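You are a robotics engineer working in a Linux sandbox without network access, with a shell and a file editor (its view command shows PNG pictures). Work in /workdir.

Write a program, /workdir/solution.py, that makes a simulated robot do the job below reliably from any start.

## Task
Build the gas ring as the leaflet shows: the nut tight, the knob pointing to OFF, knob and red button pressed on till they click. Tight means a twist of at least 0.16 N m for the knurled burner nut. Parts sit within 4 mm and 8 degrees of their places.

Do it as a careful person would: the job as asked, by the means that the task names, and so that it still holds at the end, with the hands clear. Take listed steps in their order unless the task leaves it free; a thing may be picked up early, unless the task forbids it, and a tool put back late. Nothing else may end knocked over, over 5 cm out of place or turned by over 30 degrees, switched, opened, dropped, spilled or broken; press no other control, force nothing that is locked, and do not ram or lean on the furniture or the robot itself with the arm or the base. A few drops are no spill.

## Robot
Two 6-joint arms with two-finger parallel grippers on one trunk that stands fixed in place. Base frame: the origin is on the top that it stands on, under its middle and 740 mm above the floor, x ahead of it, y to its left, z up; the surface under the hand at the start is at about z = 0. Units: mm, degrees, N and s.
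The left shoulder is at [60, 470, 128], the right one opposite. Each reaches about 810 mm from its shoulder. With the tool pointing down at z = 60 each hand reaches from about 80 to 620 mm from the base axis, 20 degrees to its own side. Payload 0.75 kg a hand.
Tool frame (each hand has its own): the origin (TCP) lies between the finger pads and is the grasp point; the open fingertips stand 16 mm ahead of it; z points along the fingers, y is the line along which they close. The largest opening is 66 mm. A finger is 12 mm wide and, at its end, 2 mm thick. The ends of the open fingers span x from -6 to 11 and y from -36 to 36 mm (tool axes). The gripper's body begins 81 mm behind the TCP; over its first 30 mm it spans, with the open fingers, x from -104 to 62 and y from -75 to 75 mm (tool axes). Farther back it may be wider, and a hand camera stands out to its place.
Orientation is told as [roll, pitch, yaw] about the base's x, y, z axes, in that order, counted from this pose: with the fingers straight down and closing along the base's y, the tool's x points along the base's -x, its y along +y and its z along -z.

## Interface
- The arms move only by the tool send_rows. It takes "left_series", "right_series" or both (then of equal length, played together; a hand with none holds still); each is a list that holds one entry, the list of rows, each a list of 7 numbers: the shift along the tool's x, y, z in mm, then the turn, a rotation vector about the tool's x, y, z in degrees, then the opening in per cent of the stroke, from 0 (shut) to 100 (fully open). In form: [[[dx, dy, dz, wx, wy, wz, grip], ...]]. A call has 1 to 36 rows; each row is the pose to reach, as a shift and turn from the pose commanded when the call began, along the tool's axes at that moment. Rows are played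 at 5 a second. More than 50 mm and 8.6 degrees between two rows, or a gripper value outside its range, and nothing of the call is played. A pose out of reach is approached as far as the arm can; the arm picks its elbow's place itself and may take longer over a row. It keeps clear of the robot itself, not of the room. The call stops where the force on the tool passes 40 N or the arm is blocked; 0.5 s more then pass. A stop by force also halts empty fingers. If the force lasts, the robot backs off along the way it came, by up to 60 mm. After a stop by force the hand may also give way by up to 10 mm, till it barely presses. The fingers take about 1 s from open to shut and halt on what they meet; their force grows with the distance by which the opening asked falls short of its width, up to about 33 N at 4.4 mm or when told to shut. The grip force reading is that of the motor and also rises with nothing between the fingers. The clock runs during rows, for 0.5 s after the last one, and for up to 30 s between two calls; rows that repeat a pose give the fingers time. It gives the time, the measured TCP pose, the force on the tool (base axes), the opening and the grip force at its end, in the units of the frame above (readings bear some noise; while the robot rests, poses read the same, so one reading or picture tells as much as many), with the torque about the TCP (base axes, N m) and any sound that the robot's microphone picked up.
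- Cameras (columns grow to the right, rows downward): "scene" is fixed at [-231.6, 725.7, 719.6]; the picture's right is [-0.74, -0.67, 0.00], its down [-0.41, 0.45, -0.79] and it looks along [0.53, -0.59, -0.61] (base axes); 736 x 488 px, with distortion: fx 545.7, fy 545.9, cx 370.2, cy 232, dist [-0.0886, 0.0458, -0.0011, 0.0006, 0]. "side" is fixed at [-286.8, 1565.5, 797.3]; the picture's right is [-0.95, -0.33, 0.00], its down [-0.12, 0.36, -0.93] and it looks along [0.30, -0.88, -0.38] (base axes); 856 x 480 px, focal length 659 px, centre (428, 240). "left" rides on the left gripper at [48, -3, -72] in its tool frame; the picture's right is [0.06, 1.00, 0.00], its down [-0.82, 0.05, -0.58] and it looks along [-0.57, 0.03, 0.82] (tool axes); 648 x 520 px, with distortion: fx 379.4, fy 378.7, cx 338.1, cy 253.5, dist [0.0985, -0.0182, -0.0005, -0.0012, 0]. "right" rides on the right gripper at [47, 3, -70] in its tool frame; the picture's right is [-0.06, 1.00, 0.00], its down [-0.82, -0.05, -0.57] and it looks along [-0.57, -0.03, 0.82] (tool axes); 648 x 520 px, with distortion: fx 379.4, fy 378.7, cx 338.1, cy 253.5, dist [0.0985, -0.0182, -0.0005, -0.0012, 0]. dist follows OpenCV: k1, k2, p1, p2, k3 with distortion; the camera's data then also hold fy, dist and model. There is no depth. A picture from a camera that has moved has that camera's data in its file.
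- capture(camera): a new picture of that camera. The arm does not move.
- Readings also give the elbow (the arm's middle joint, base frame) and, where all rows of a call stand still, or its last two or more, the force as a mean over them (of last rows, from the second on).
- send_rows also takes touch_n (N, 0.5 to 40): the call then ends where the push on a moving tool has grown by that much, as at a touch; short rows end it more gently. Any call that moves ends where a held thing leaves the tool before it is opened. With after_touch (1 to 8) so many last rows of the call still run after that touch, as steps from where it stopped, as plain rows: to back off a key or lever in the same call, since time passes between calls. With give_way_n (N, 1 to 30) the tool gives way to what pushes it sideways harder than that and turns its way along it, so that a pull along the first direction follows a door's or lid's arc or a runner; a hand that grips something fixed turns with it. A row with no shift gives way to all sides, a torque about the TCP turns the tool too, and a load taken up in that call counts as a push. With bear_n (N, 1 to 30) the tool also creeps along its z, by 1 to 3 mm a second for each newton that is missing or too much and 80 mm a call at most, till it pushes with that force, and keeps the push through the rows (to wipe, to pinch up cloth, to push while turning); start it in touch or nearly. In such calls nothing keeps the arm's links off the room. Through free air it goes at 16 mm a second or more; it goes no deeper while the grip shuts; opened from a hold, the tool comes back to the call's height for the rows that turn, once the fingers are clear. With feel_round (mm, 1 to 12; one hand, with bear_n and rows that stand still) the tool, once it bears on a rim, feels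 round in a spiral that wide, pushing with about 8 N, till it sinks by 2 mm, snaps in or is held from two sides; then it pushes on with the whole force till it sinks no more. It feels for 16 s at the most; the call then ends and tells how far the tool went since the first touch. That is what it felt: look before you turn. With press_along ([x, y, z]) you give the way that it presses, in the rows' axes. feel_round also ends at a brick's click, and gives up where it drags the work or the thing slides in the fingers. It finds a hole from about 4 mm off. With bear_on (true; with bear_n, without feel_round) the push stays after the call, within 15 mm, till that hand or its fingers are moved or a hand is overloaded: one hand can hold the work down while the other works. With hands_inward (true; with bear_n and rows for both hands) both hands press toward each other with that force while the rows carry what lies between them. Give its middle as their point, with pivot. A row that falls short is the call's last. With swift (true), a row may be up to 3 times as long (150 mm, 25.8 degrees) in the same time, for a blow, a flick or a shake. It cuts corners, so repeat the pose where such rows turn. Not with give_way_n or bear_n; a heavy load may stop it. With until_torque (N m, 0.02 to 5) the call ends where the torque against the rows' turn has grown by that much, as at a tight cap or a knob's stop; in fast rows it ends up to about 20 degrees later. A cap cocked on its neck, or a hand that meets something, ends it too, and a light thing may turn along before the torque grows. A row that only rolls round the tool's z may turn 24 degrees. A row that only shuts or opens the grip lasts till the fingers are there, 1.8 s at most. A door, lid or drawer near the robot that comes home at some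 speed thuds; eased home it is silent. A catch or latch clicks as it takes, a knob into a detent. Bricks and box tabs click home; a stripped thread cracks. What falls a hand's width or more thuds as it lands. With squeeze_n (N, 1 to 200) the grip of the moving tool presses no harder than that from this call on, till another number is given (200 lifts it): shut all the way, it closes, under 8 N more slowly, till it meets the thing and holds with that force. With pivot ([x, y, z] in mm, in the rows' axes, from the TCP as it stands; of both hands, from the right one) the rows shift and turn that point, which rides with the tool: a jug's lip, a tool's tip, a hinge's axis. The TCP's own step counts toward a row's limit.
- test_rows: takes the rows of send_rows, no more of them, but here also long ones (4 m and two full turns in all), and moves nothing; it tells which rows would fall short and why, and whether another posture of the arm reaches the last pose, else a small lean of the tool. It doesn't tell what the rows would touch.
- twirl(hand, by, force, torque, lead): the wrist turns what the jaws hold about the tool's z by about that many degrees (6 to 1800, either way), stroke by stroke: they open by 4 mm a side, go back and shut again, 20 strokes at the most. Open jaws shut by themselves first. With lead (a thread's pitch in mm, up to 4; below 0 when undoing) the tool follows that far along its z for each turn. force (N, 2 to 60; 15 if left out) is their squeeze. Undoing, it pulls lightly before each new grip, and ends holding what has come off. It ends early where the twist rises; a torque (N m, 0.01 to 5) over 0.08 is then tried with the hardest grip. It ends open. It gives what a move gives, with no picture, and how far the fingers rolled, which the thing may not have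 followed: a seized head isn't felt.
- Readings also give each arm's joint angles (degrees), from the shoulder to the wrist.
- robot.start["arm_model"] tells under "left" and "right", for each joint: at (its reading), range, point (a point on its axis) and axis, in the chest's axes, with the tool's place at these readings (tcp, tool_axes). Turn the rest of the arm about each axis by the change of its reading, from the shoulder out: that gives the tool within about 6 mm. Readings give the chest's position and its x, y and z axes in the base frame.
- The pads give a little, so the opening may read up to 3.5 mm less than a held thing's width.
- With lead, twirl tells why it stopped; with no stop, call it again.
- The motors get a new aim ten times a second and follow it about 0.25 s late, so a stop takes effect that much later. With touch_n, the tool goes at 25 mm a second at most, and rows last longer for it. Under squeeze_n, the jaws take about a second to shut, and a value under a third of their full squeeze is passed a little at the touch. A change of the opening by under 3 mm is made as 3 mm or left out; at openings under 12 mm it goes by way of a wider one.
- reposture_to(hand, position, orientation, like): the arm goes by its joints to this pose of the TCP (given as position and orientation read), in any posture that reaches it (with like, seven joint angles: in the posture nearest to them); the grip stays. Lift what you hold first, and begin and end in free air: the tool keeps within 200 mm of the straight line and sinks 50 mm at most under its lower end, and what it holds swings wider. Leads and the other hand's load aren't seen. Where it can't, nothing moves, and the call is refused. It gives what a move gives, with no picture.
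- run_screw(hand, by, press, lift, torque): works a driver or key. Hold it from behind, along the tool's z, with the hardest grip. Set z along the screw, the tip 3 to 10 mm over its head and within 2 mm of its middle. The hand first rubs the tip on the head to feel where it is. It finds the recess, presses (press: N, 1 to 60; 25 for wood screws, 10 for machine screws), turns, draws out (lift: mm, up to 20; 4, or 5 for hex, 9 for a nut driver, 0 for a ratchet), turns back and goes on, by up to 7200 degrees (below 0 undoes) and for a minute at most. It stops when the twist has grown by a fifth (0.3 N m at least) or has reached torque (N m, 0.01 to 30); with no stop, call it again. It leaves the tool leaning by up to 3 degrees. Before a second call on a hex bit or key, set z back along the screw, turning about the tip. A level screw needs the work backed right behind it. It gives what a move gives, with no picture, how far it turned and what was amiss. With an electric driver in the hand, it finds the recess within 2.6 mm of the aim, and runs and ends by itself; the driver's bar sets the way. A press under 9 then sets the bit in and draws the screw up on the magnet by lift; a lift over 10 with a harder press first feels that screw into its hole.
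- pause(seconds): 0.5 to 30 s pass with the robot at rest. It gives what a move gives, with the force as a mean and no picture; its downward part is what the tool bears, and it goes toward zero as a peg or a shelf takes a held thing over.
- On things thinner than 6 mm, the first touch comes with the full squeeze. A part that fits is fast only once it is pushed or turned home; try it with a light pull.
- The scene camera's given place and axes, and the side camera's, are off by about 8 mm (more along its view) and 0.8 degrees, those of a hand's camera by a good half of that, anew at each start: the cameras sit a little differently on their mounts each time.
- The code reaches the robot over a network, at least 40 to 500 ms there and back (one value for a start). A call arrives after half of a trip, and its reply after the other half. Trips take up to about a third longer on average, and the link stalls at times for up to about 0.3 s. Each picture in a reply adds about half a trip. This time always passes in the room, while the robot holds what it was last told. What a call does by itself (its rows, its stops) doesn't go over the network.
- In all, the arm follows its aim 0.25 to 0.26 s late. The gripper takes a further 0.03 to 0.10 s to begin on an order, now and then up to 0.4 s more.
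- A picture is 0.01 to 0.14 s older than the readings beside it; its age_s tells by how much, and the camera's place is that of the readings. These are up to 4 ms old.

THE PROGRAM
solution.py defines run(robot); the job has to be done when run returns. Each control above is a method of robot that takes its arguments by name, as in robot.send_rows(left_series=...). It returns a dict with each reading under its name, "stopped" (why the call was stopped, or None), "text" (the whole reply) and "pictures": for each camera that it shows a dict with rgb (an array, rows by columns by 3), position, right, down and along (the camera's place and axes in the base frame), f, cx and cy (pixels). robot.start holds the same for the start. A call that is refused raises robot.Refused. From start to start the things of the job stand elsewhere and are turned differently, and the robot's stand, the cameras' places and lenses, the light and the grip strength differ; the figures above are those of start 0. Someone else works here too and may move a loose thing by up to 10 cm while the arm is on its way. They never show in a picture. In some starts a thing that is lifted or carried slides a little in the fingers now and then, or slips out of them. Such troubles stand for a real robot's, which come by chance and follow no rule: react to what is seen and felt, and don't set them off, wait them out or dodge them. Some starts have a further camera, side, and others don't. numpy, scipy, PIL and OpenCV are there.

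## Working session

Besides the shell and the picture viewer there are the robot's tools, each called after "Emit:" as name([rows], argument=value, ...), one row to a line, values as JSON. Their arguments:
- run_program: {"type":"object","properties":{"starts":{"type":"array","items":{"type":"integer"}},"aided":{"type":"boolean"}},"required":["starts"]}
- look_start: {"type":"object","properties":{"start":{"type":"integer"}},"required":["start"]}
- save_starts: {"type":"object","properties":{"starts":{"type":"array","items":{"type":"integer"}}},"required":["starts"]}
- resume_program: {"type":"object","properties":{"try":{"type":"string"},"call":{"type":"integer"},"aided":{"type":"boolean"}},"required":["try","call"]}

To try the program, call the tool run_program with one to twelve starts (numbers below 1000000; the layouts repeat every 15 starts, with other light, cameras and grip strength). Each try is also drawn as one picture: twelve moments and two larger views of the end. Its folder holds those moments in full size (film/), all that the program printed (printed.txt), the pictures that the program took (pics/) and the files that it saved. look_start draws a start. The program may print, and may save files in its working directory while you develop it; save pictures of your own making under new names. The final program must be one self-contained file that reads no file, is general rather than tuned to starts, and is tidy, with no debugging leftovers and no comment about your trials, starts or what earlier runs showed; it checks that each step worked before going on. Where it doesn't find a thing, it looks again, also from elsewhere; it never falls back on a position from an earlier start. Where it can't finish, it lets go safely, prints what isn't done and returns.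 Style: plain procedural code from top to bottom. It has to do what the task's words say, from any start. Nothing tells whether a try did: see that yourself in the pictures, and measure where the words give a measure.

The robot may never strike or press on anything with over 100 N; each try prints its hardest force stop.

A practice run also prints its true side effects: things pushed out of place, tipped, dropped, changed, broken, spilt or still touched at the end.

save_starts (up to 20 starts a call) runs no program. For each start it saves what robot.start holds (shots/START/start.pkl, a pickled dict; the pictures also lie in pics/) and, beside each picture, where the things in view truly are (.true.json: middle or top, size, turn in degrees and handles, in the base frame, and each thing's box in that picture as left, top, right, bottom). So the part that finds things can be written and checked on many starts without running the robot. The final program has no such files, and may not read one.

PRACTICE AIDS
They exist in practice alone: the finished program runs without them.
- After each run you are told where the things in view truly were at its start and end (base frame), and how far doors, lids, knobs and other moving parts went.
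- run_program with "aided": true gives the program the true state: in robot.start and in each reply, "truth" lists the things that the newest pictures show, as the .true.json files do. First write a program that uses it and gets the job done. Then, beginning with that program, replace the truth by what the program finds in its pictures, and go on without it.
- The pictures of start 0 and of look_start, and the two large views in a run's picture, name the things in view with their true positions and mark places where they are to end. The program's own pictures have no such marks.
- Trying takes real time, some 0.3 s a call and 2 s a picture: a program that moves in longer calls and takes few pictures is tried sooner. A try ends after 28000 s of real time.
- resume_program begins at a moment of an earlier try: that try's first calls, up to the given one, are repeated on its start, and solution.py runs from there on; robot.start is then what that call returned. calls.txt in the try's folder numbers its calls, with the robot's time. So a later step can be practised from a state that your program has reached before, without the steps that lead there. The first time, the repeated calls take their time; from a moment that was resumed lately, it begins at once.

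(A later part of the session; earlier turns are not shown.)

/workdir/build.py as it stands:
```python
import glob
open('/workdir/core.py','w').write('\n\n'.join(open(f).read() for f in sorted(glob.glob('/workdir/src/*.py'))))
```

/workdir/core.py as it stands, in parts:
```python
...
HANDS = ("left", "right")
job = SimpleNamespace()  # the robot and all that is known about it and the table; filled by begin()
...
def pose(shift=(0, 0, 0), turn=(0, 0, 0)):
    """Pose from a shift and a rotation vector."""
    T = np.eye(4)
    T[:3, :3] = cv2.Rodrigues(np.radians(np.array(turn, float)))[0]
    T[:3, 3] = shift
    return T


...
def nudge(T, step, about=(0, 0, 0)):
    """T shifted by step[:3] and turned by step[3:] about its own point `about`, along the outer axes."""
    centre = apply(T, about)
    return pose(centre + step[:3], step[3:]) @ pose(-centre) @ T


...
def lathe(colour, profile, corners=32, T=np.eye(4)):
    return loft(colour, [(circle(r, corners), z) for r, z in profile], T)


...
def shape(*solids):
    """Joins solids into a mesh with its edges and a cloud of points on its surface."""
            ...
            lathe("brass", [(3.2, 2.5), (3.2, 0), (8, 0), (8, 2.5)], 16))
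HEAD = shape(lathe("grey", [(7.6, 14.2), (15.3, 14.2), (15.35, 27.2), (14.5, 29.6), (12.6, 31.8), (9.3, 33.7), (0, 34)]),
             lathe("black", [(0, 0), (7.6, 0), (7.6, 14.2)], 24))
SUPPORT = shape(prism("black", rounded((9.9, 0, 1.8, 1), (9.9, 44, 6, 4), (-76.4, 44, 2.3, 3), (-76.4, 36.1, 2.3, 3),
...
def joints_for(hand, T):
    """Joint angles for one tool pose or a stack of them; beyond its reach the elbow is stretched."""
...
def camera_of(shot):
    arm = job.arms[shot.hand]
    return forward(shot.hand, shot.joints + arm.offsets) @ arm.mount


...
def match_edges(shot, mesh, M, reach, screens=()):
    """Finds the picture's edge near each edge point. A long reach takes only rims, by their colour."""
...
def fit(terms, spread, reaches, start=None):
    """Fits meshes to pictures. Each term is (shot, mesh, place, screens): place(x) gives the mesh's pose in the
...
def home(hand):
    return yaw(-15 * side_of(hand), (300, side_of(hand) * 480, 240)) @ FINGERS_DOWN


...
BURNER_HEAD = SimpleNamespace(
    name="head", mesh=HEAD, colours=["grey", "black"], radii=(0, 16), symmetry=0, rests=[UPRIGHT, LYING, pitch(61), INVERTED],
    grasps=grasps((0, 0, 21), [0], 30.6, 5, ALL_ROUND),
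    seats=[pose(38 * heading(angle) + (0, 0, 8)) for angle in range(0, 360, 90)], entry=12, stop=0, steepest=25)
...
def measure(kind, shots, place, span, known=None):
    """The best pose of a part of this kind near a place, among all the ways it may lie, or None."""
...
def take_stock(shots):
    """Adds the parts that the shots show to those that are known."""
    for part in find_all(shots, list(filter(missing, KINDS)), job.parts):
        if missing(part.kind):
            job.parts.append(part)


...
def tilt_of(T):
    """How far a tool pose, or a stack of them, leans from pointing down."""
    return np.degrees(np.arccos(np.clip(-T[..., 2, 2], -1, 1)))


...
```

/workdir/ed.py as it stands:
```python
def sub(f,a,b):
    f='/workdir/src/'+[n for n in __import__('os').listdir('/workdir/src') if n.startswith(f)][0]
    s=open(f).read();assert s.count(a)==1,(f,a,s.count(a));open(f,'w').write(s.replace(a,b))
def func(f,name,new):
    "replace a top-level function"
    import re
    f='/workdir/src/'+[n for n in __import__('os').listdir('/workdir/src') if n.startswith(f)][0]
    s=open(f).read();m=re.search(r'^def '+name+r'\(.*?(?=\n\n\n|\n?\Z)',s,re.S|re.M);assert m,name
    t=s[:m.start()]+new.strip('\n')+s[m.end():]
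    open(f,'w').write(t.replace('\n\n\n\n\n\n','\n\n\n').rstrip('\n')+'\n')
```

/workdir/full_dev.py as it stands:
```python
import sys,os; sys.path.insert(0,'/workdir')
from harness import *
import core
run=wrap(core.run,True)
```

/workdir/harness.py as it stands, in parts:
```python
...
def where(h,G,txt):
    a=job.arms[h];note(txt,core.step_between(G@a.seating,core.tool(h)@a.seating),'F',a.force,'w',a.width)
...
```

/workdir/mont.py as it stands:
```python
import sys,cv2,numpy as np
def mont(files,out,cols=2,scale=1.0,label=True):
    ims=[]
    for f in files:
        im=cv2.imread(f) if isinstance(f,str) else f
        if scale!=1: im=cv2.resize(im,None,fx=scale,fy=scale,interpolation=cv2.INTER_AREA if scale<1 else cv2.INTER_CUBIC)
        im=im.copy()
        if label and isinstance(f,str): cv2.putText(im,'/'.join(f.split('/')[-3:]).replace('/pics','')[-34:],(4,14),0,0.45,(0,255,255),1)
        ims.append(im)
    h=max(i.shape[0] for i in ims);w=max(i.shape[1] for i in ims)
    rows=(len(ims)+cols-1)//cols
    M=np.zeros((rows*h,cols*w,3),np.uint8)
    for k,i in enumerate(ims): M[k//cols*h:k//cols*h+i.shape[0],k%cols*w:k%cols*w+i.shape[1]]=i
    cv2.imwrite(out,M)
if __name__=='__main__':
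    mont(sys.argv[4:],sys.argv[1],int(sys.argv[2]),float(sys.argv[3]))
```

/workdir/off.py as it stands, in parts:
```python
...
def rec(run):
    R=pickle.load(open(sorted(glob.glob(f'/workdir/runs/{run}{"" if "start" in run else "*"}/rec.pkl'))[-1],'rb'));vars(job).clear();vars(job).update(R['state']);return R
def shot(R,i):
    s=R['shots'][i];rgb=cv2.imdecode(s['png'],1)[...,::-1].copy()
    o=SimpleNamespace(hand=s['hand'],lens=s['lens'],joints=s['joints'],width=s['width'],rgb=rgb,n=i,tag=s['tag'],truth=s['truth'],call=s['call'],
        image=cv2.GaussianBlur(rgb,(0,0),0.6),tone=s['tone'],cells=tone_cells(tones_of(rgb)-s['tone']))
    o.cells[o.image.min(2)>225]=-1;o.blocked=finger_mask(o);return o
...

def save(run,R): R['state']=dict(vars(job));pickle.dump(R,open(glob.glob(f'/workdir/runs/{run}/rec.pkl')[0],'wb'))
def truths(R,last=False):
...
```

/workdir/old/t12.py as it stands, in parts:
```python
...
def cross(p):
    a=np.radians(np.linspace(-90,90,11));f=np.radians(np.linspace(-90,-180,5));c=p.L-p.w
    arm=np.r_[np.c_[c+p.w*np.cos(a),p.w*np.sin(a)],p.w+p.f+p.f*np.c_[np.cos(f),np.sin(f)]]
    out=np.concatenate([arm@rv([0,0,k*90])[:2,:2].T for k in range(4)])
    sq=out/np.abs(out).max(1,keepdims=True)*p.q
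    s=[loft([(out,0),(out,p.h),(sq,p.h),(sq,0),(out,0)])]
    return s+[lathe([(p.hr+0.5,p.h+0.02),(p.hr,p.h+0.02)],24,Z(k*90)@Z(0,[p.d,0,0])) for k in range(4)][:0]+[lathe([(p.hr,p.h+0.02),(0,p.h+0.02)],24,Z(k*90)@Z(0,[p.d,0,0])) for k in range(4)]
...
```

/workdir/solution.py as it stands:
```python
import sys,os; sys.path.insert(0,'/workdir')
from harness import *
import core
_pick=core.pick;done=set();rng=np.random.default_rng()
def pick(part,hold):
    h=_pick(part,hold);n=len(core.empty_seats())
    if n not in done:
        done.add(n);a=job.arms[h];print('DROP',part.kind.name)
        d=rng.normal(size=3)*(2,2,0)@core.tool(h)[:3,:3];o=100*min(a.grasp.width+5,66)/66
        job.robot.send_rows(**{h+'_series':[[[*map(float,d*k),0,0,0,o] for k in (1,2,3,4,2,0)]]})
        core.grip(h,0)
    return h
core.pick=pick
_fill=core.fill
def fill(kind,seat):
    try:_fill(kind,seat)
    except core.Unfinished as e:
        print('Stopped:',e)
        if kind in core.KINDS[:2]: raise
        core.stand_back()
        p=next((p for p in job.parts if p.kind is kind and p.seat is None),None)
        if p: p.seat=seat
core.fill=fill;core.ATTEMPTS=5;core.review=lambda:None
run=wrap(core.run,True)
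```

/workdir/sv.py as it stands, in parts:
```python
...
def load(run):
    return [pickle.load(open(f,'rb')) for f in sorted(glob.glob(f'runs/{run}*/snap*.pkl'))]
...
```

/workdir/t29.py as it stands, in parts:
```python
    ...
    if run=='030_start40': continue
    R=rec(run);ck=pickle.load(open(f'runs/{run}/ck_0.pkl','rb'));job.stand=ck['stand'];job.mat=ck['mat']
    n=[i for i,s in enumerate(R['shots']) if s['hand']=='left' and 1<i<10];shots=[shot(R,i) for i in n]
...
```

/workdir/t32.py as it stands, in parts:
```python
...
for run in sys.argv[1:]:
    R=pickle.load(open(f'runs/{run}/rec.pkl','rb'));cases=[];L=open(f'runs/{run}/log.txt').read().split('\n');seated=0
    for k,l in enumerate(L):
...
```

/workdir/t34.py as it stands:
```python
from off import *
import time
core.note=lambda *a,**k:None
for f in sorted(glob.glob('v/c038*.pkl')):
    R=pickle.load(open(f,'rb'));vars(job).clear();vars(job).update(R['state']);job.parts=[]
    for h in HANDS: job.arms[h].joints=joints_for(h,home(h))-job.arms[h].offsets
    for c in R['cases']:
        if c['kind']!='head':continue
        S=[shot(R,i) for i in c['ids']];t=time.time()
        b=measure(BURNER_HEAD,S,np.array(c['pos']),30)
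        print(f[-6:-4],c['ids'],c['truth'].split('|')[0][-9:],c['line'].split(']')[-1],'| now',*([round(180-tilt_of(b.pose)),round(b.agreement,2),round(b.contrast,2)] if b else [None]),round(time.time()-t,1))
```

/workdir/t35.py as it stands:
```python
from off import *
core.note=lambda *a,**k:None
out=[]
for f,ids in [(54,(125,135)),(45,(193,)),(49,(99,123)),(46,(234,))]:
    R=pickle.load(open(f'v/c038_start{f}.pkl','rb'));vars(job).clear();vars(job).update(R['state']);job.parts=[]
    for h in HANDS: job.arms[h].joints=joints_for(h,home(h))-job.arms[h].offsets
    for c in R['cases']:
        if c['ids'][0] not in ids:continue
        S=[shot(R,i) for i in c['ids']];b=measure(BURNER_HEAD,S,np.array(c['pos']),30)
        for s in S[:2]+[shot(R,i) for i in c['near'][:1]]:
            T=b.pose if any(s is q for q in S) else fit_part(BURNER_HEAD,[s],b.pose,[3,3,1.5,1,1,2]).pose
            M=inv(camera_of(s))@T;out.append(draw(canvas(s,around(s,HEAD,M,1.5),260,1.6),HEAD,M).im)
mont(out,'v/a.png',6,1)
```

View /workdir/v/a.png

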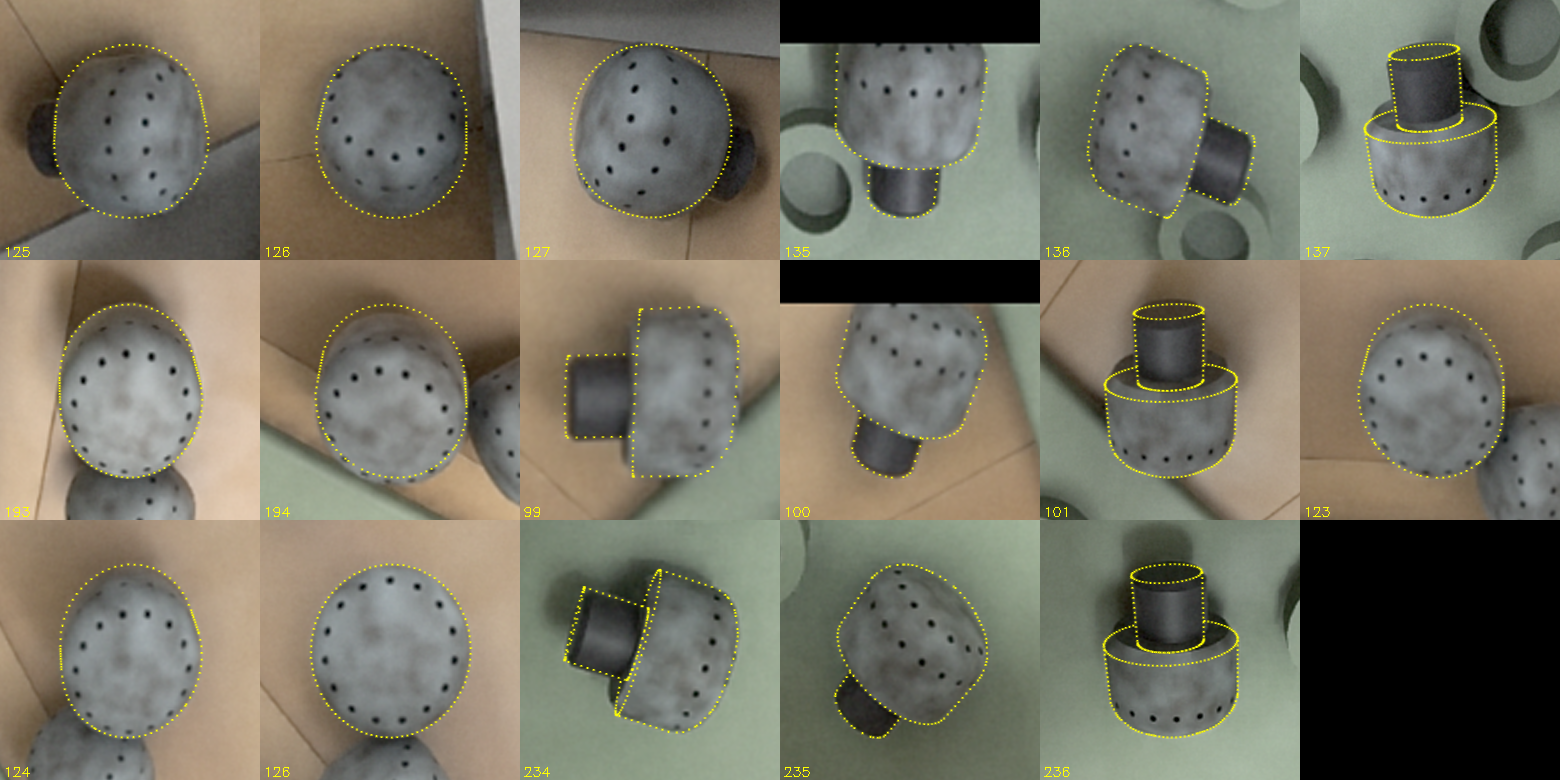

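```bash
cd /workdir && export OMP_NUM_THREADS=1 && grep -h -A12 '"name": ".*head"' shots/5/pics/000_scene.true.json | tr -d ' \n' | cut -c1-300; cat > t36.py <<'EOF'
from off import *
core.note=lambda *a,**k:None
C=[]
for f in (54,45,49,46):
    R=pickle.load(open(f'v/c038_start{f}.pkl','rb'));vars(job).clear();vars(job).update(R['state']);job.parts=[]
    for h in HANDS: job.arms[h].joints=joints_for(h,home(h))-job.arms[h].offsets
    for c in R['cases']:
        if c['kind']!='head':continue
        tt=float(c['truth'].split('|')[0].split()[-1])
        S=[shot(R,i) for i in c['ids']];b=measure(BURNER_HEAD,S,np.array(c['pos']),30);my=180-tilt_of(b.pose)
        if abs(my-tt)>12 or b.contrast<0.8: continue
        ax=np.cross((0,0,1),b.pose[:3,2]);T=nudge(b.pose,np.r_[0,0,0,ax/norm(ax)*(tt-my)],HEAD.centre)
        for s in S[:1]+[shot(R,i) for i in c['near'][:2]]: C.append((s,inv(camera_of(s)),T,tt))
print(len(C))
def mesh(p):
    rs,zc,r0,r1,z1,r2,z2,r3,z3,r4,z4,zt,zs=p
    return shape(lathe("grey",[(rs,zs),(r0,zc),(r1,z1),(r2,z2),(r3,z3),(r4,z4),(0,zt)]),lathe("black",[(0,0),(rs,0),(rs,zs)],24))
def cost(p,show=False):
    m=mesh(p);o=[]
    for s,W,T,tt in C:
        x,a=fit([(s,m,lambda x:W@nudge(T,x,HEAD.centre),())],[3,3,2,.3,.3,4],(6,5,4,3))
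        e=match_edges(s,m,W@nudge(T,x,HEAD.centre),3);o.append(np.where(e.found,np.minimum(e.offsets**2,2),2).mean())
    if show: print({t:round(np.mean([v for v,c in zip(o,C) if c[3]==t]),2) for t in {c[3] for c in C}})
    return np.mean(o)
p=np.array([7.6,14.2,15.3,15.35,27.2,14.5,29.6,12.6,31.8,9.3,33.7,34,14.2]);best=cost(p,True)
D=list(np.eye(13)[[0,1,2,3,4,5,8,10,11,12]])+[np.isin(np.arange(13),k)*1. for k in([1,12],[4,6,8,10,11],[1,4,6,8,10,11,12],[2,3,5,7])]
for st in (1,0.5,0.5,0.25):
    for d in D:
        for sg in (1,-1):
            ok=False
            while (c:=cost(p+sg*st*d))<best-0.002: p=p+sg*st*d;best=c;ok=True
            if ok:break
    print(st,best,p,flush=True)
cost(p,True)
EOF
timeout 570 python t36.py
```

```text
{"time_s":0.0,"things":[{"name":"gasringstand","centre":[302.0,20.0,48.0],"size":[216.0,271.0,80.0],"yaw":-90.0,"tilt":0,"foot_top_z":[8.0,88.0],"box":[247,142,385,271]},{"name":"steeldripring","centre":[342.0,285.0,21.0],"size":[211.0,206.0,26.0],"yaw":-90.0,"tilt":0,"foot_top_z":[8.0,34.0],"box":[
66
{0.0: np.float64(0.2), 180.0: np.float64(0.61), 90.0: np.float64(0.9), 61.0: np.float64(0.6), 62.0: np.float64(0.24)}
1 0.4123775781947476 [ 7.6  14.2  15.3  15.35 27.2  14.5  29.6  12.6  31.8   9.3  33.7  34.   12.2 ]
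0.5 0.3928706465584607 [ 7.6  14.2  15.3  15.35 26.7  14.5  29.1  12.6  31.8   9.3  33.2  33.5  11.7 ]
0.5 0.3836298387337156 [ 7.6  14.2  15.3  15.35 27.2  14.5  29.1  12.6  31.8   9.3  33.2  33.5  11.7 ]
0.25 0.37479766300266676 [ 7.85 14.2  15.3  15.35 27.2  14.5  29.1  12.6  31.8   9.3  33.2  33.5  11.7 ]
{0.0: np.float64(0.18), 180.0: np.float64(0.38), 90.0: np.float64(0.76), 61.0: np.float64(0.56), 62.0: np.float64(0.25)}
```

```bash
cd /workdir && export OMP_NUM_THREADS=1 && sed -i 's/\[(54,(125,135)),(45,(193,)),(49,(99,123)),(46,(234,))\]/[(54,(135,)),(49,(99,)),(46,(234,113))]/; s/out.append(draw(canvas(s,around(s,HEAD,M,1.5),260,1.6),HEAD,M).im)/out.append(canvas(s,around(s,HEAD,M,1.3),360,1.9).im)/; s/S\[:2\]+/S[c["ids"][0]==135:][:1]+/' t35.py && python t35.py; python -c "
import json
for t in json.load(open('shots/5/pics/000_scene.true.json'))['things']:
    if 'head' in t['name']: print(t['size'],t['tilt'],t['foot_top_z'])"
```

```text
[31.0, 30.0, 34.0] 0 [8.0, 42.0]
[31.0, 30.0, 34.0] 90 [-5.0, 35.0]
[31.0, 30.0, 34.0] 0 [0.0, 34.0]
[31.0, 30.0, 34.0] 0 [8.0, 42.0]
```

View /workdir/v/a.png

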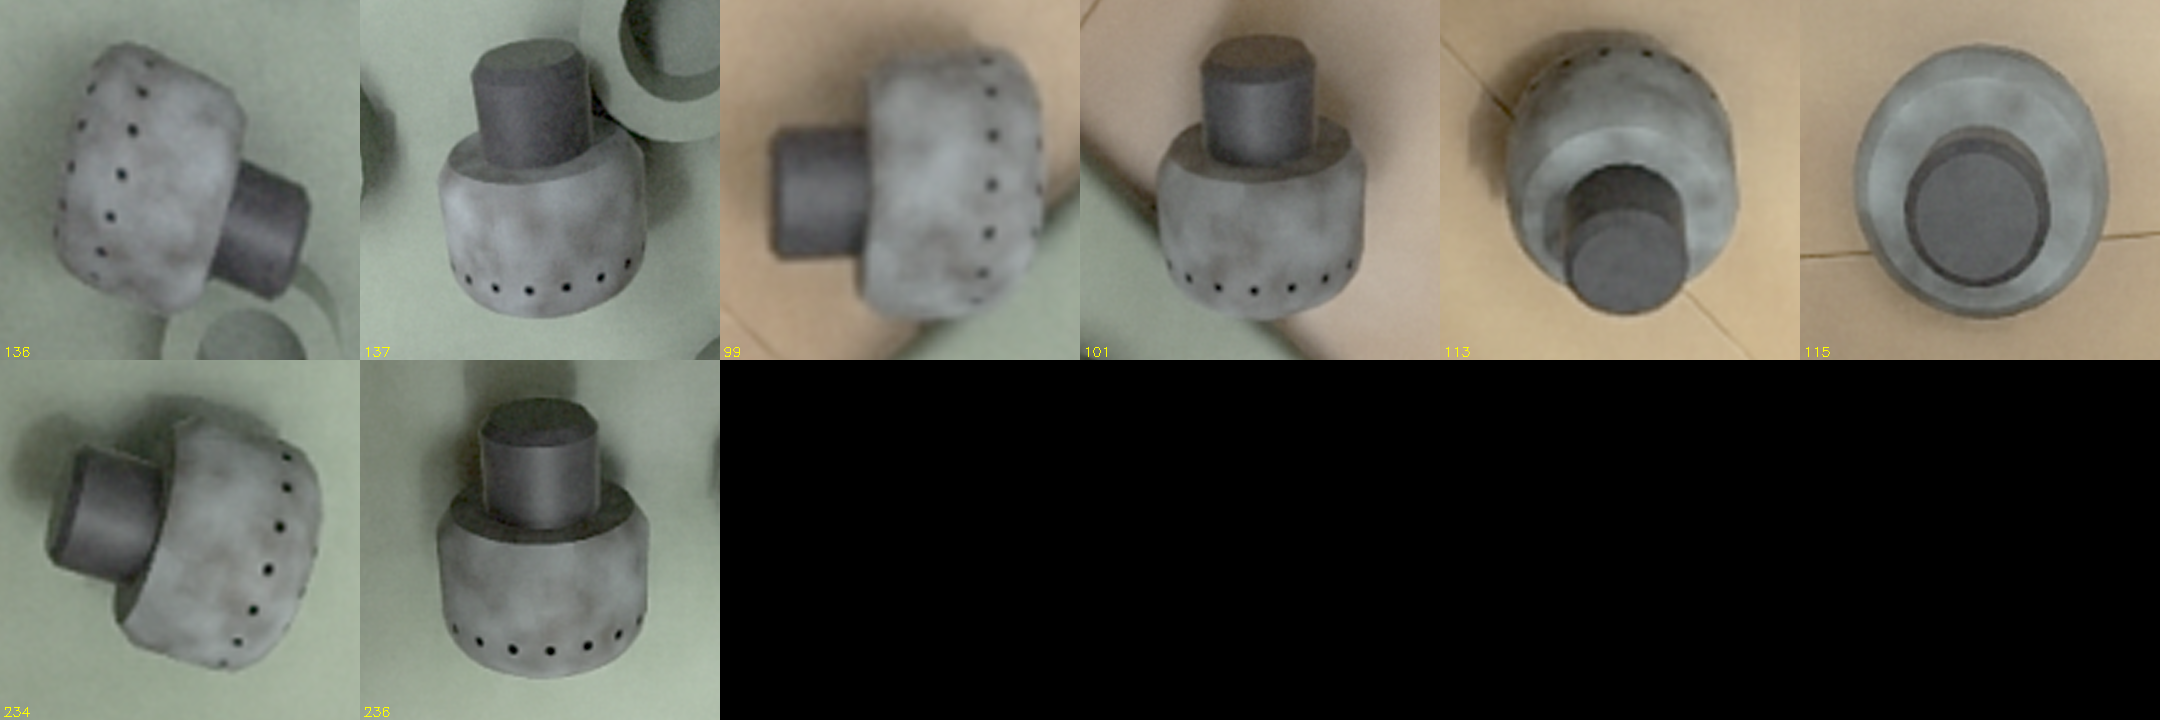

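```bash
cd /workdir && export OMP_NUM_THREADS=1 && python - <<'EOF'
s=open('t36.py').read()
s=s.replace('zt,zs=p','zt,zs,ru,ch=p').replace('[(rs,zs),(r0,zc)','[(rs,zs),(ru,zs),(r0,zc)').replace('[(0,0),(rs,0),(rs,zs)]','[(0,0),(rs-ch,0),(rs,1.5*ch),(rs,zs)]')
s=s.replace('p=np.array([7.6,14.2,15.3,15.35,27.2,14.5,29.6,12.6,31.8,9.3,33.7,34,14.2])','p=np.array([7.8,15.6,15.3,15.35,27.2,14.5,29.4,12.6,31.8,9.3,33.5,34,12,13,0.9])').replace('np.eye(13)[[0,1,2,3,4,5,8,10,11,12]]','np.eye(15)[[0,1,2,3,4,5,8,10,11,12,13,14]]').replace('arange(13)','arange(15)').replace('(1,0.5,0.5,0.25)','(0.5,0.25,0.15)')
open('t36.py','w').write(s)
EOF
timeout 570 python t36.py
```

```text
66
{0.0: np.float64(0.23), 180.0: np.float64(0.48), 90.0: np.float64(0.44), 61.0: np.float64(0.3), 62.0: np.float64(0.25)}
0.5 0.2728633045587912 [ 7.8  15.6  15.3  15.35 27.7  14.5  29.9  12.6  32.3   9.3  34.   34.5  12.   13.    1.4 ]
0.25 0.25482694736002554 [ 8.05 15.35 15.3  15.35 27.7  14.75 29.9  12.6  32.55  9.3  34.   34.5  12.   13.    1.4 ]
0.15 0.25482694736002554 [ 8.05 15.35 15.3  15.35 27.7  14.75 29.9  12.6  32.55  9.3  34.   34.5  12.   13.    1.4 ]
{0.0: np.float64(0.2), 180.0: np.float64(0.45), 90.0: np.float64(0.34), 61.0: np.float64(0.23), 62.0: np.float64(0.17)}
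```

```bash
cd /workdir && export OMP_NUM_THREADS=1 && python - <<'EOF'
from ed import *
sub('2','[(7.6, 14.2), (15.3, 14.2), (15.35, 27.2), (14.5, 29.6), (12.6, 31.8), (9.3, 33.7), (0, 34)]','[(8, 11.7), (13, 11.7), (15.3, 15), (15.35, 27.3), (14.7, 29.5), (12.6, 32.1), (9.3, 33.6), (0, 34)]')
sub('2','[(0, 0), (7.6, 0), (7.6, 14.2)]','[(0, 0), (6.7, 0), (8, 1.6), (8, 11.7)]')
EOF
python build.py; python t34.py | awk '{$2="";$3="";print}' | paste - - | cut -c1-170
```

```text
45   0 tilt 0 1.05 0.94 0.89 | now 1 0.93 0.9 0.5	45   tilt 61 3.99 0.75 0.87 | now 62 0.94 0.92 0.5
45   124] tilt 90 84.97 0.69 0.85 | now 90 0.83 0.86 0.8	45   0 tilt 0 1.99 0.70 0.85 | now 2 0.7 0.87 0.5
45   149] tilt 61 52.77 0.78 0.90 | now 60 0.83 0.9 0.8	45   0 tilt 0 1.49 0.72 0.90 | now 1 0.76 0.9 0.5
45   0 tilt 0 3.40 0.73 0.68 | now 5 0.66 0.7 0.6	45   209] 0 tilt 0 1.51 0.76 0.68 | now 1 0.78 0.68 0.8
45   254] 0 tilt 0 1.46 0.71 0.71 | now 3 0.67 0.72 0.9	45   436] 0 tilt 0 11.48 0.72 0.71 | now 3 0.69 0.7 0.8
46   0 tilt 0 1.46 0.80 0.85 | now 1 0.75 0.86 0.7	46   tilt 180 179.15 0.77 0.88 | now 180 0.8 0.88 0.6
46   0 tilt 0 1.51 0.81 0.84 | now 2 0.83 0.84 0.6	46   139] tilt 180 179.39 0.76 0.83 | now 180 0.83 0.84 0.8
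46   0 tilt 0 14.03 0.74 0.82 | now 2 0.8 0.81 0.7	46   172] tilt 61 65.97 0.69 0.84 | now 63 0.89 0.84 0.8
46   181] tilt 61 55.56 0.77 0.85 | now 62 0.9 0.84 0.9	46   tilt 180 178.55 0.69 0.89 | now 179 0.78 0.9 0.6
46   tilt 61 4.21 0.73 0.84 | now 62 0.91 0.89 0.6	46   tilt 90 84.14 0.69 0.87 | now 91 0.81 0.85 0.6
49   0 tilt 0 0.29 0.90 0.89 | now 1 0.92 0.9 0.5	49   tilt 90 82.34 0.80 0.89 | now 90 0.84 0.88 0.5
49   0 tilt 0 0.39 0.86 0.89 | now 0 0.85 0.89 0.6	49   125] 0 tilt 0 1.64 0.87 0.76 | now 1 0.89 0.77 0.8
49   0 tilt 0 0.97 0.87 0.86 | now 1 0.87 0.87 0.5	49   0 tilt 0 2.68 0.88 0.86 | now 3 0.89 0.86 0.5
49   tilt 62 5.58 0.73 0.83 | now 62 0.94 0.9 0.5	49   164] tilt 180 75.36 0.60 0.80 | now 179 0.81 0.91 0.9
49   177] tilt 131 133.16 0.75 0.90 | now 100 0.57 0.83 0.8	54   0 tilt 0 2.35 0.94 0.88 | now 2 0.93 0.89 0.7
54   tilt 61 2.33 0.76 0.61 | now 63 0.85 0.64 0.6	54   tilt 62 1.60 0.76 0.60 | now 63 0.86 0.64 0.6
54   tilt 62 4.91 0.74 0.74 | now 63 0.87 0.79 0.6	54   tilt 62 4.32 0.83 0.74 | now 63 0.88 0.75 0.6
54   0 tilt 0 2.59 0.95 0.80 | now 2 0.96 0.81 0.5	54   tilt 90 82.74 0.78 0.89 | now 90 0.83 0.89 0.5
54   0 tilt 0 1.66 0.92 0.83 | now 1 0.95 0.83 0.7	
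```

```bash
cd /workdir && export OMP_NUM_THREADS=1 && cat > t37.py <<'EOF'
from off import *
import time,re,os
core.note=lambda *a,**k:None
for run in sys.argv[1:]:
    f=f'v/s{run}.pkl'
    if not os.path.exists(f):
        R=pickle.load(open(f'runs/{run}/rec.pkl','rb'));n=int(re.search(r'checkpoint 0 call (\d+)',open(f'runs/{run}/log.txt').read())[1])
        pickle.dump(dict(shots=[dict(s,truth=None) for s in R['shots'][2:] if s['call']<=n]),open(f,'wb'))
    R=pickle.load(open(f,'rb'));s=pickle.load(open(f'runs/{run}/ck_0.pkl','rb'));vars(job).clear();vars(job).update(s);old=job.parts;job.parts=[]
    S=[shot(R,i) for i in range(len(R['shots']))];t=time.time();take_stock(S)
    print(run,round(time.time()-t),len(old),len(job.parts),[(p.kind.name[:4],round(p.found.score,1),round(min(norm(o['pose'][:3,3]-p.pose[:3,3]) for o in old))) for p in job.parts].__repr__().replace('np.float64','').replace("'",''))
EOF
python t37.py 038_start45 038_start46 038_start49 038_start54; cp full_dev.py solution.py; df -h /workdir | tail -1
```

```text
/dev/vda        252G  4.3G   77G   6% /Traceback (most recent call last):
  File "/workdir/t37.py", line 10, in <module>
    S=[shot(R,i) for i in range(len(R['shots']))];t=time.time();take_stock(S)
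       ~~~~^^^^^
  File "/workdir/off.py", line 13, in shot
    o.cells[o.image.min(2)>225]=-1;o.blocked=finger_mask(o);return o
                                             ~~~~~~~~~~~^^^
  File "/workdir/core.py", line 559, in finger_mask
    to_camera = inv(job.arms[shot.hand].mount)
                    ^^^^^^^^^^^^^^^^^^^^^^^^^
AttributeError: 'dict' object has no attribute 'mount'
```

```bash
cd /workdir && export OMP_NUM_THREADS=1 && sed -i "s/old=job.parts;job.parts=\[\]/old=job.parts;job.parts=[];job.arms={h:SimpleNamespace(**a) for h,a in job.arms.items()}/" t37.py && python t37.py 038_start45 038_start46 038_start49 038_start54
```

```text
038_start45 51 12 12 [(head, (1.8), 0), (butt, (1.8), 0), (nut, (1.7), 0), (cros, (1.7), 0), (head, (1.6), 1), (drip, (1.6), 0), (head, (1.6), 1), (supp, (1.5), 0), (supp, (1.5), 0), (supp, (1.5), 0), (knob, (1.4), 0), (head, (1.3), 1)]
038_start46 50 13 13 [(butt, (1.8), 0), (cros, (1.8), 0), (nut, (1.7), 0), (head, (1.6), 5), (knob, (1.6), 0), (supp, (1.6), 0), (head, (1.6), 2), (head, (1.5), 1), (drip, (1.5), 0), (head, (1.5), 1), (supp, (1.5), 0), (supp, (1.4), 0), (supp, (1.4), 0)]
038_start49 57 13 13 [(butt, (1.9), 0), (cros, (1.8), 0), (head, (1.8), 0), (nut, (1.7), 0), (head, (1.6), 1), (head, (1.6), 1), (drip, (1.5), 0), (supp, (1.5), 0), (head, (1.5), 1), (knob, (1.5), 0), (supp, (1.4), 0), (supp, (1.4), 3), (supp, (1.4), 0)]
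038_start54 54 13 13 [(butt, (1.8), 0), (cros, (1.8), 0), (head, (1.8), 1), (nut, (1.8), 0), (head, (1.7), 1), (head, (1.6), 0), (knob, (1.6), 0), (supp, (1.5), 0), (drip, (1.5), 0), (supp, (1.5), 0), (supp, (1.5), 0), (head, (1.4), 1), (supp, (1.3), 0)]
```

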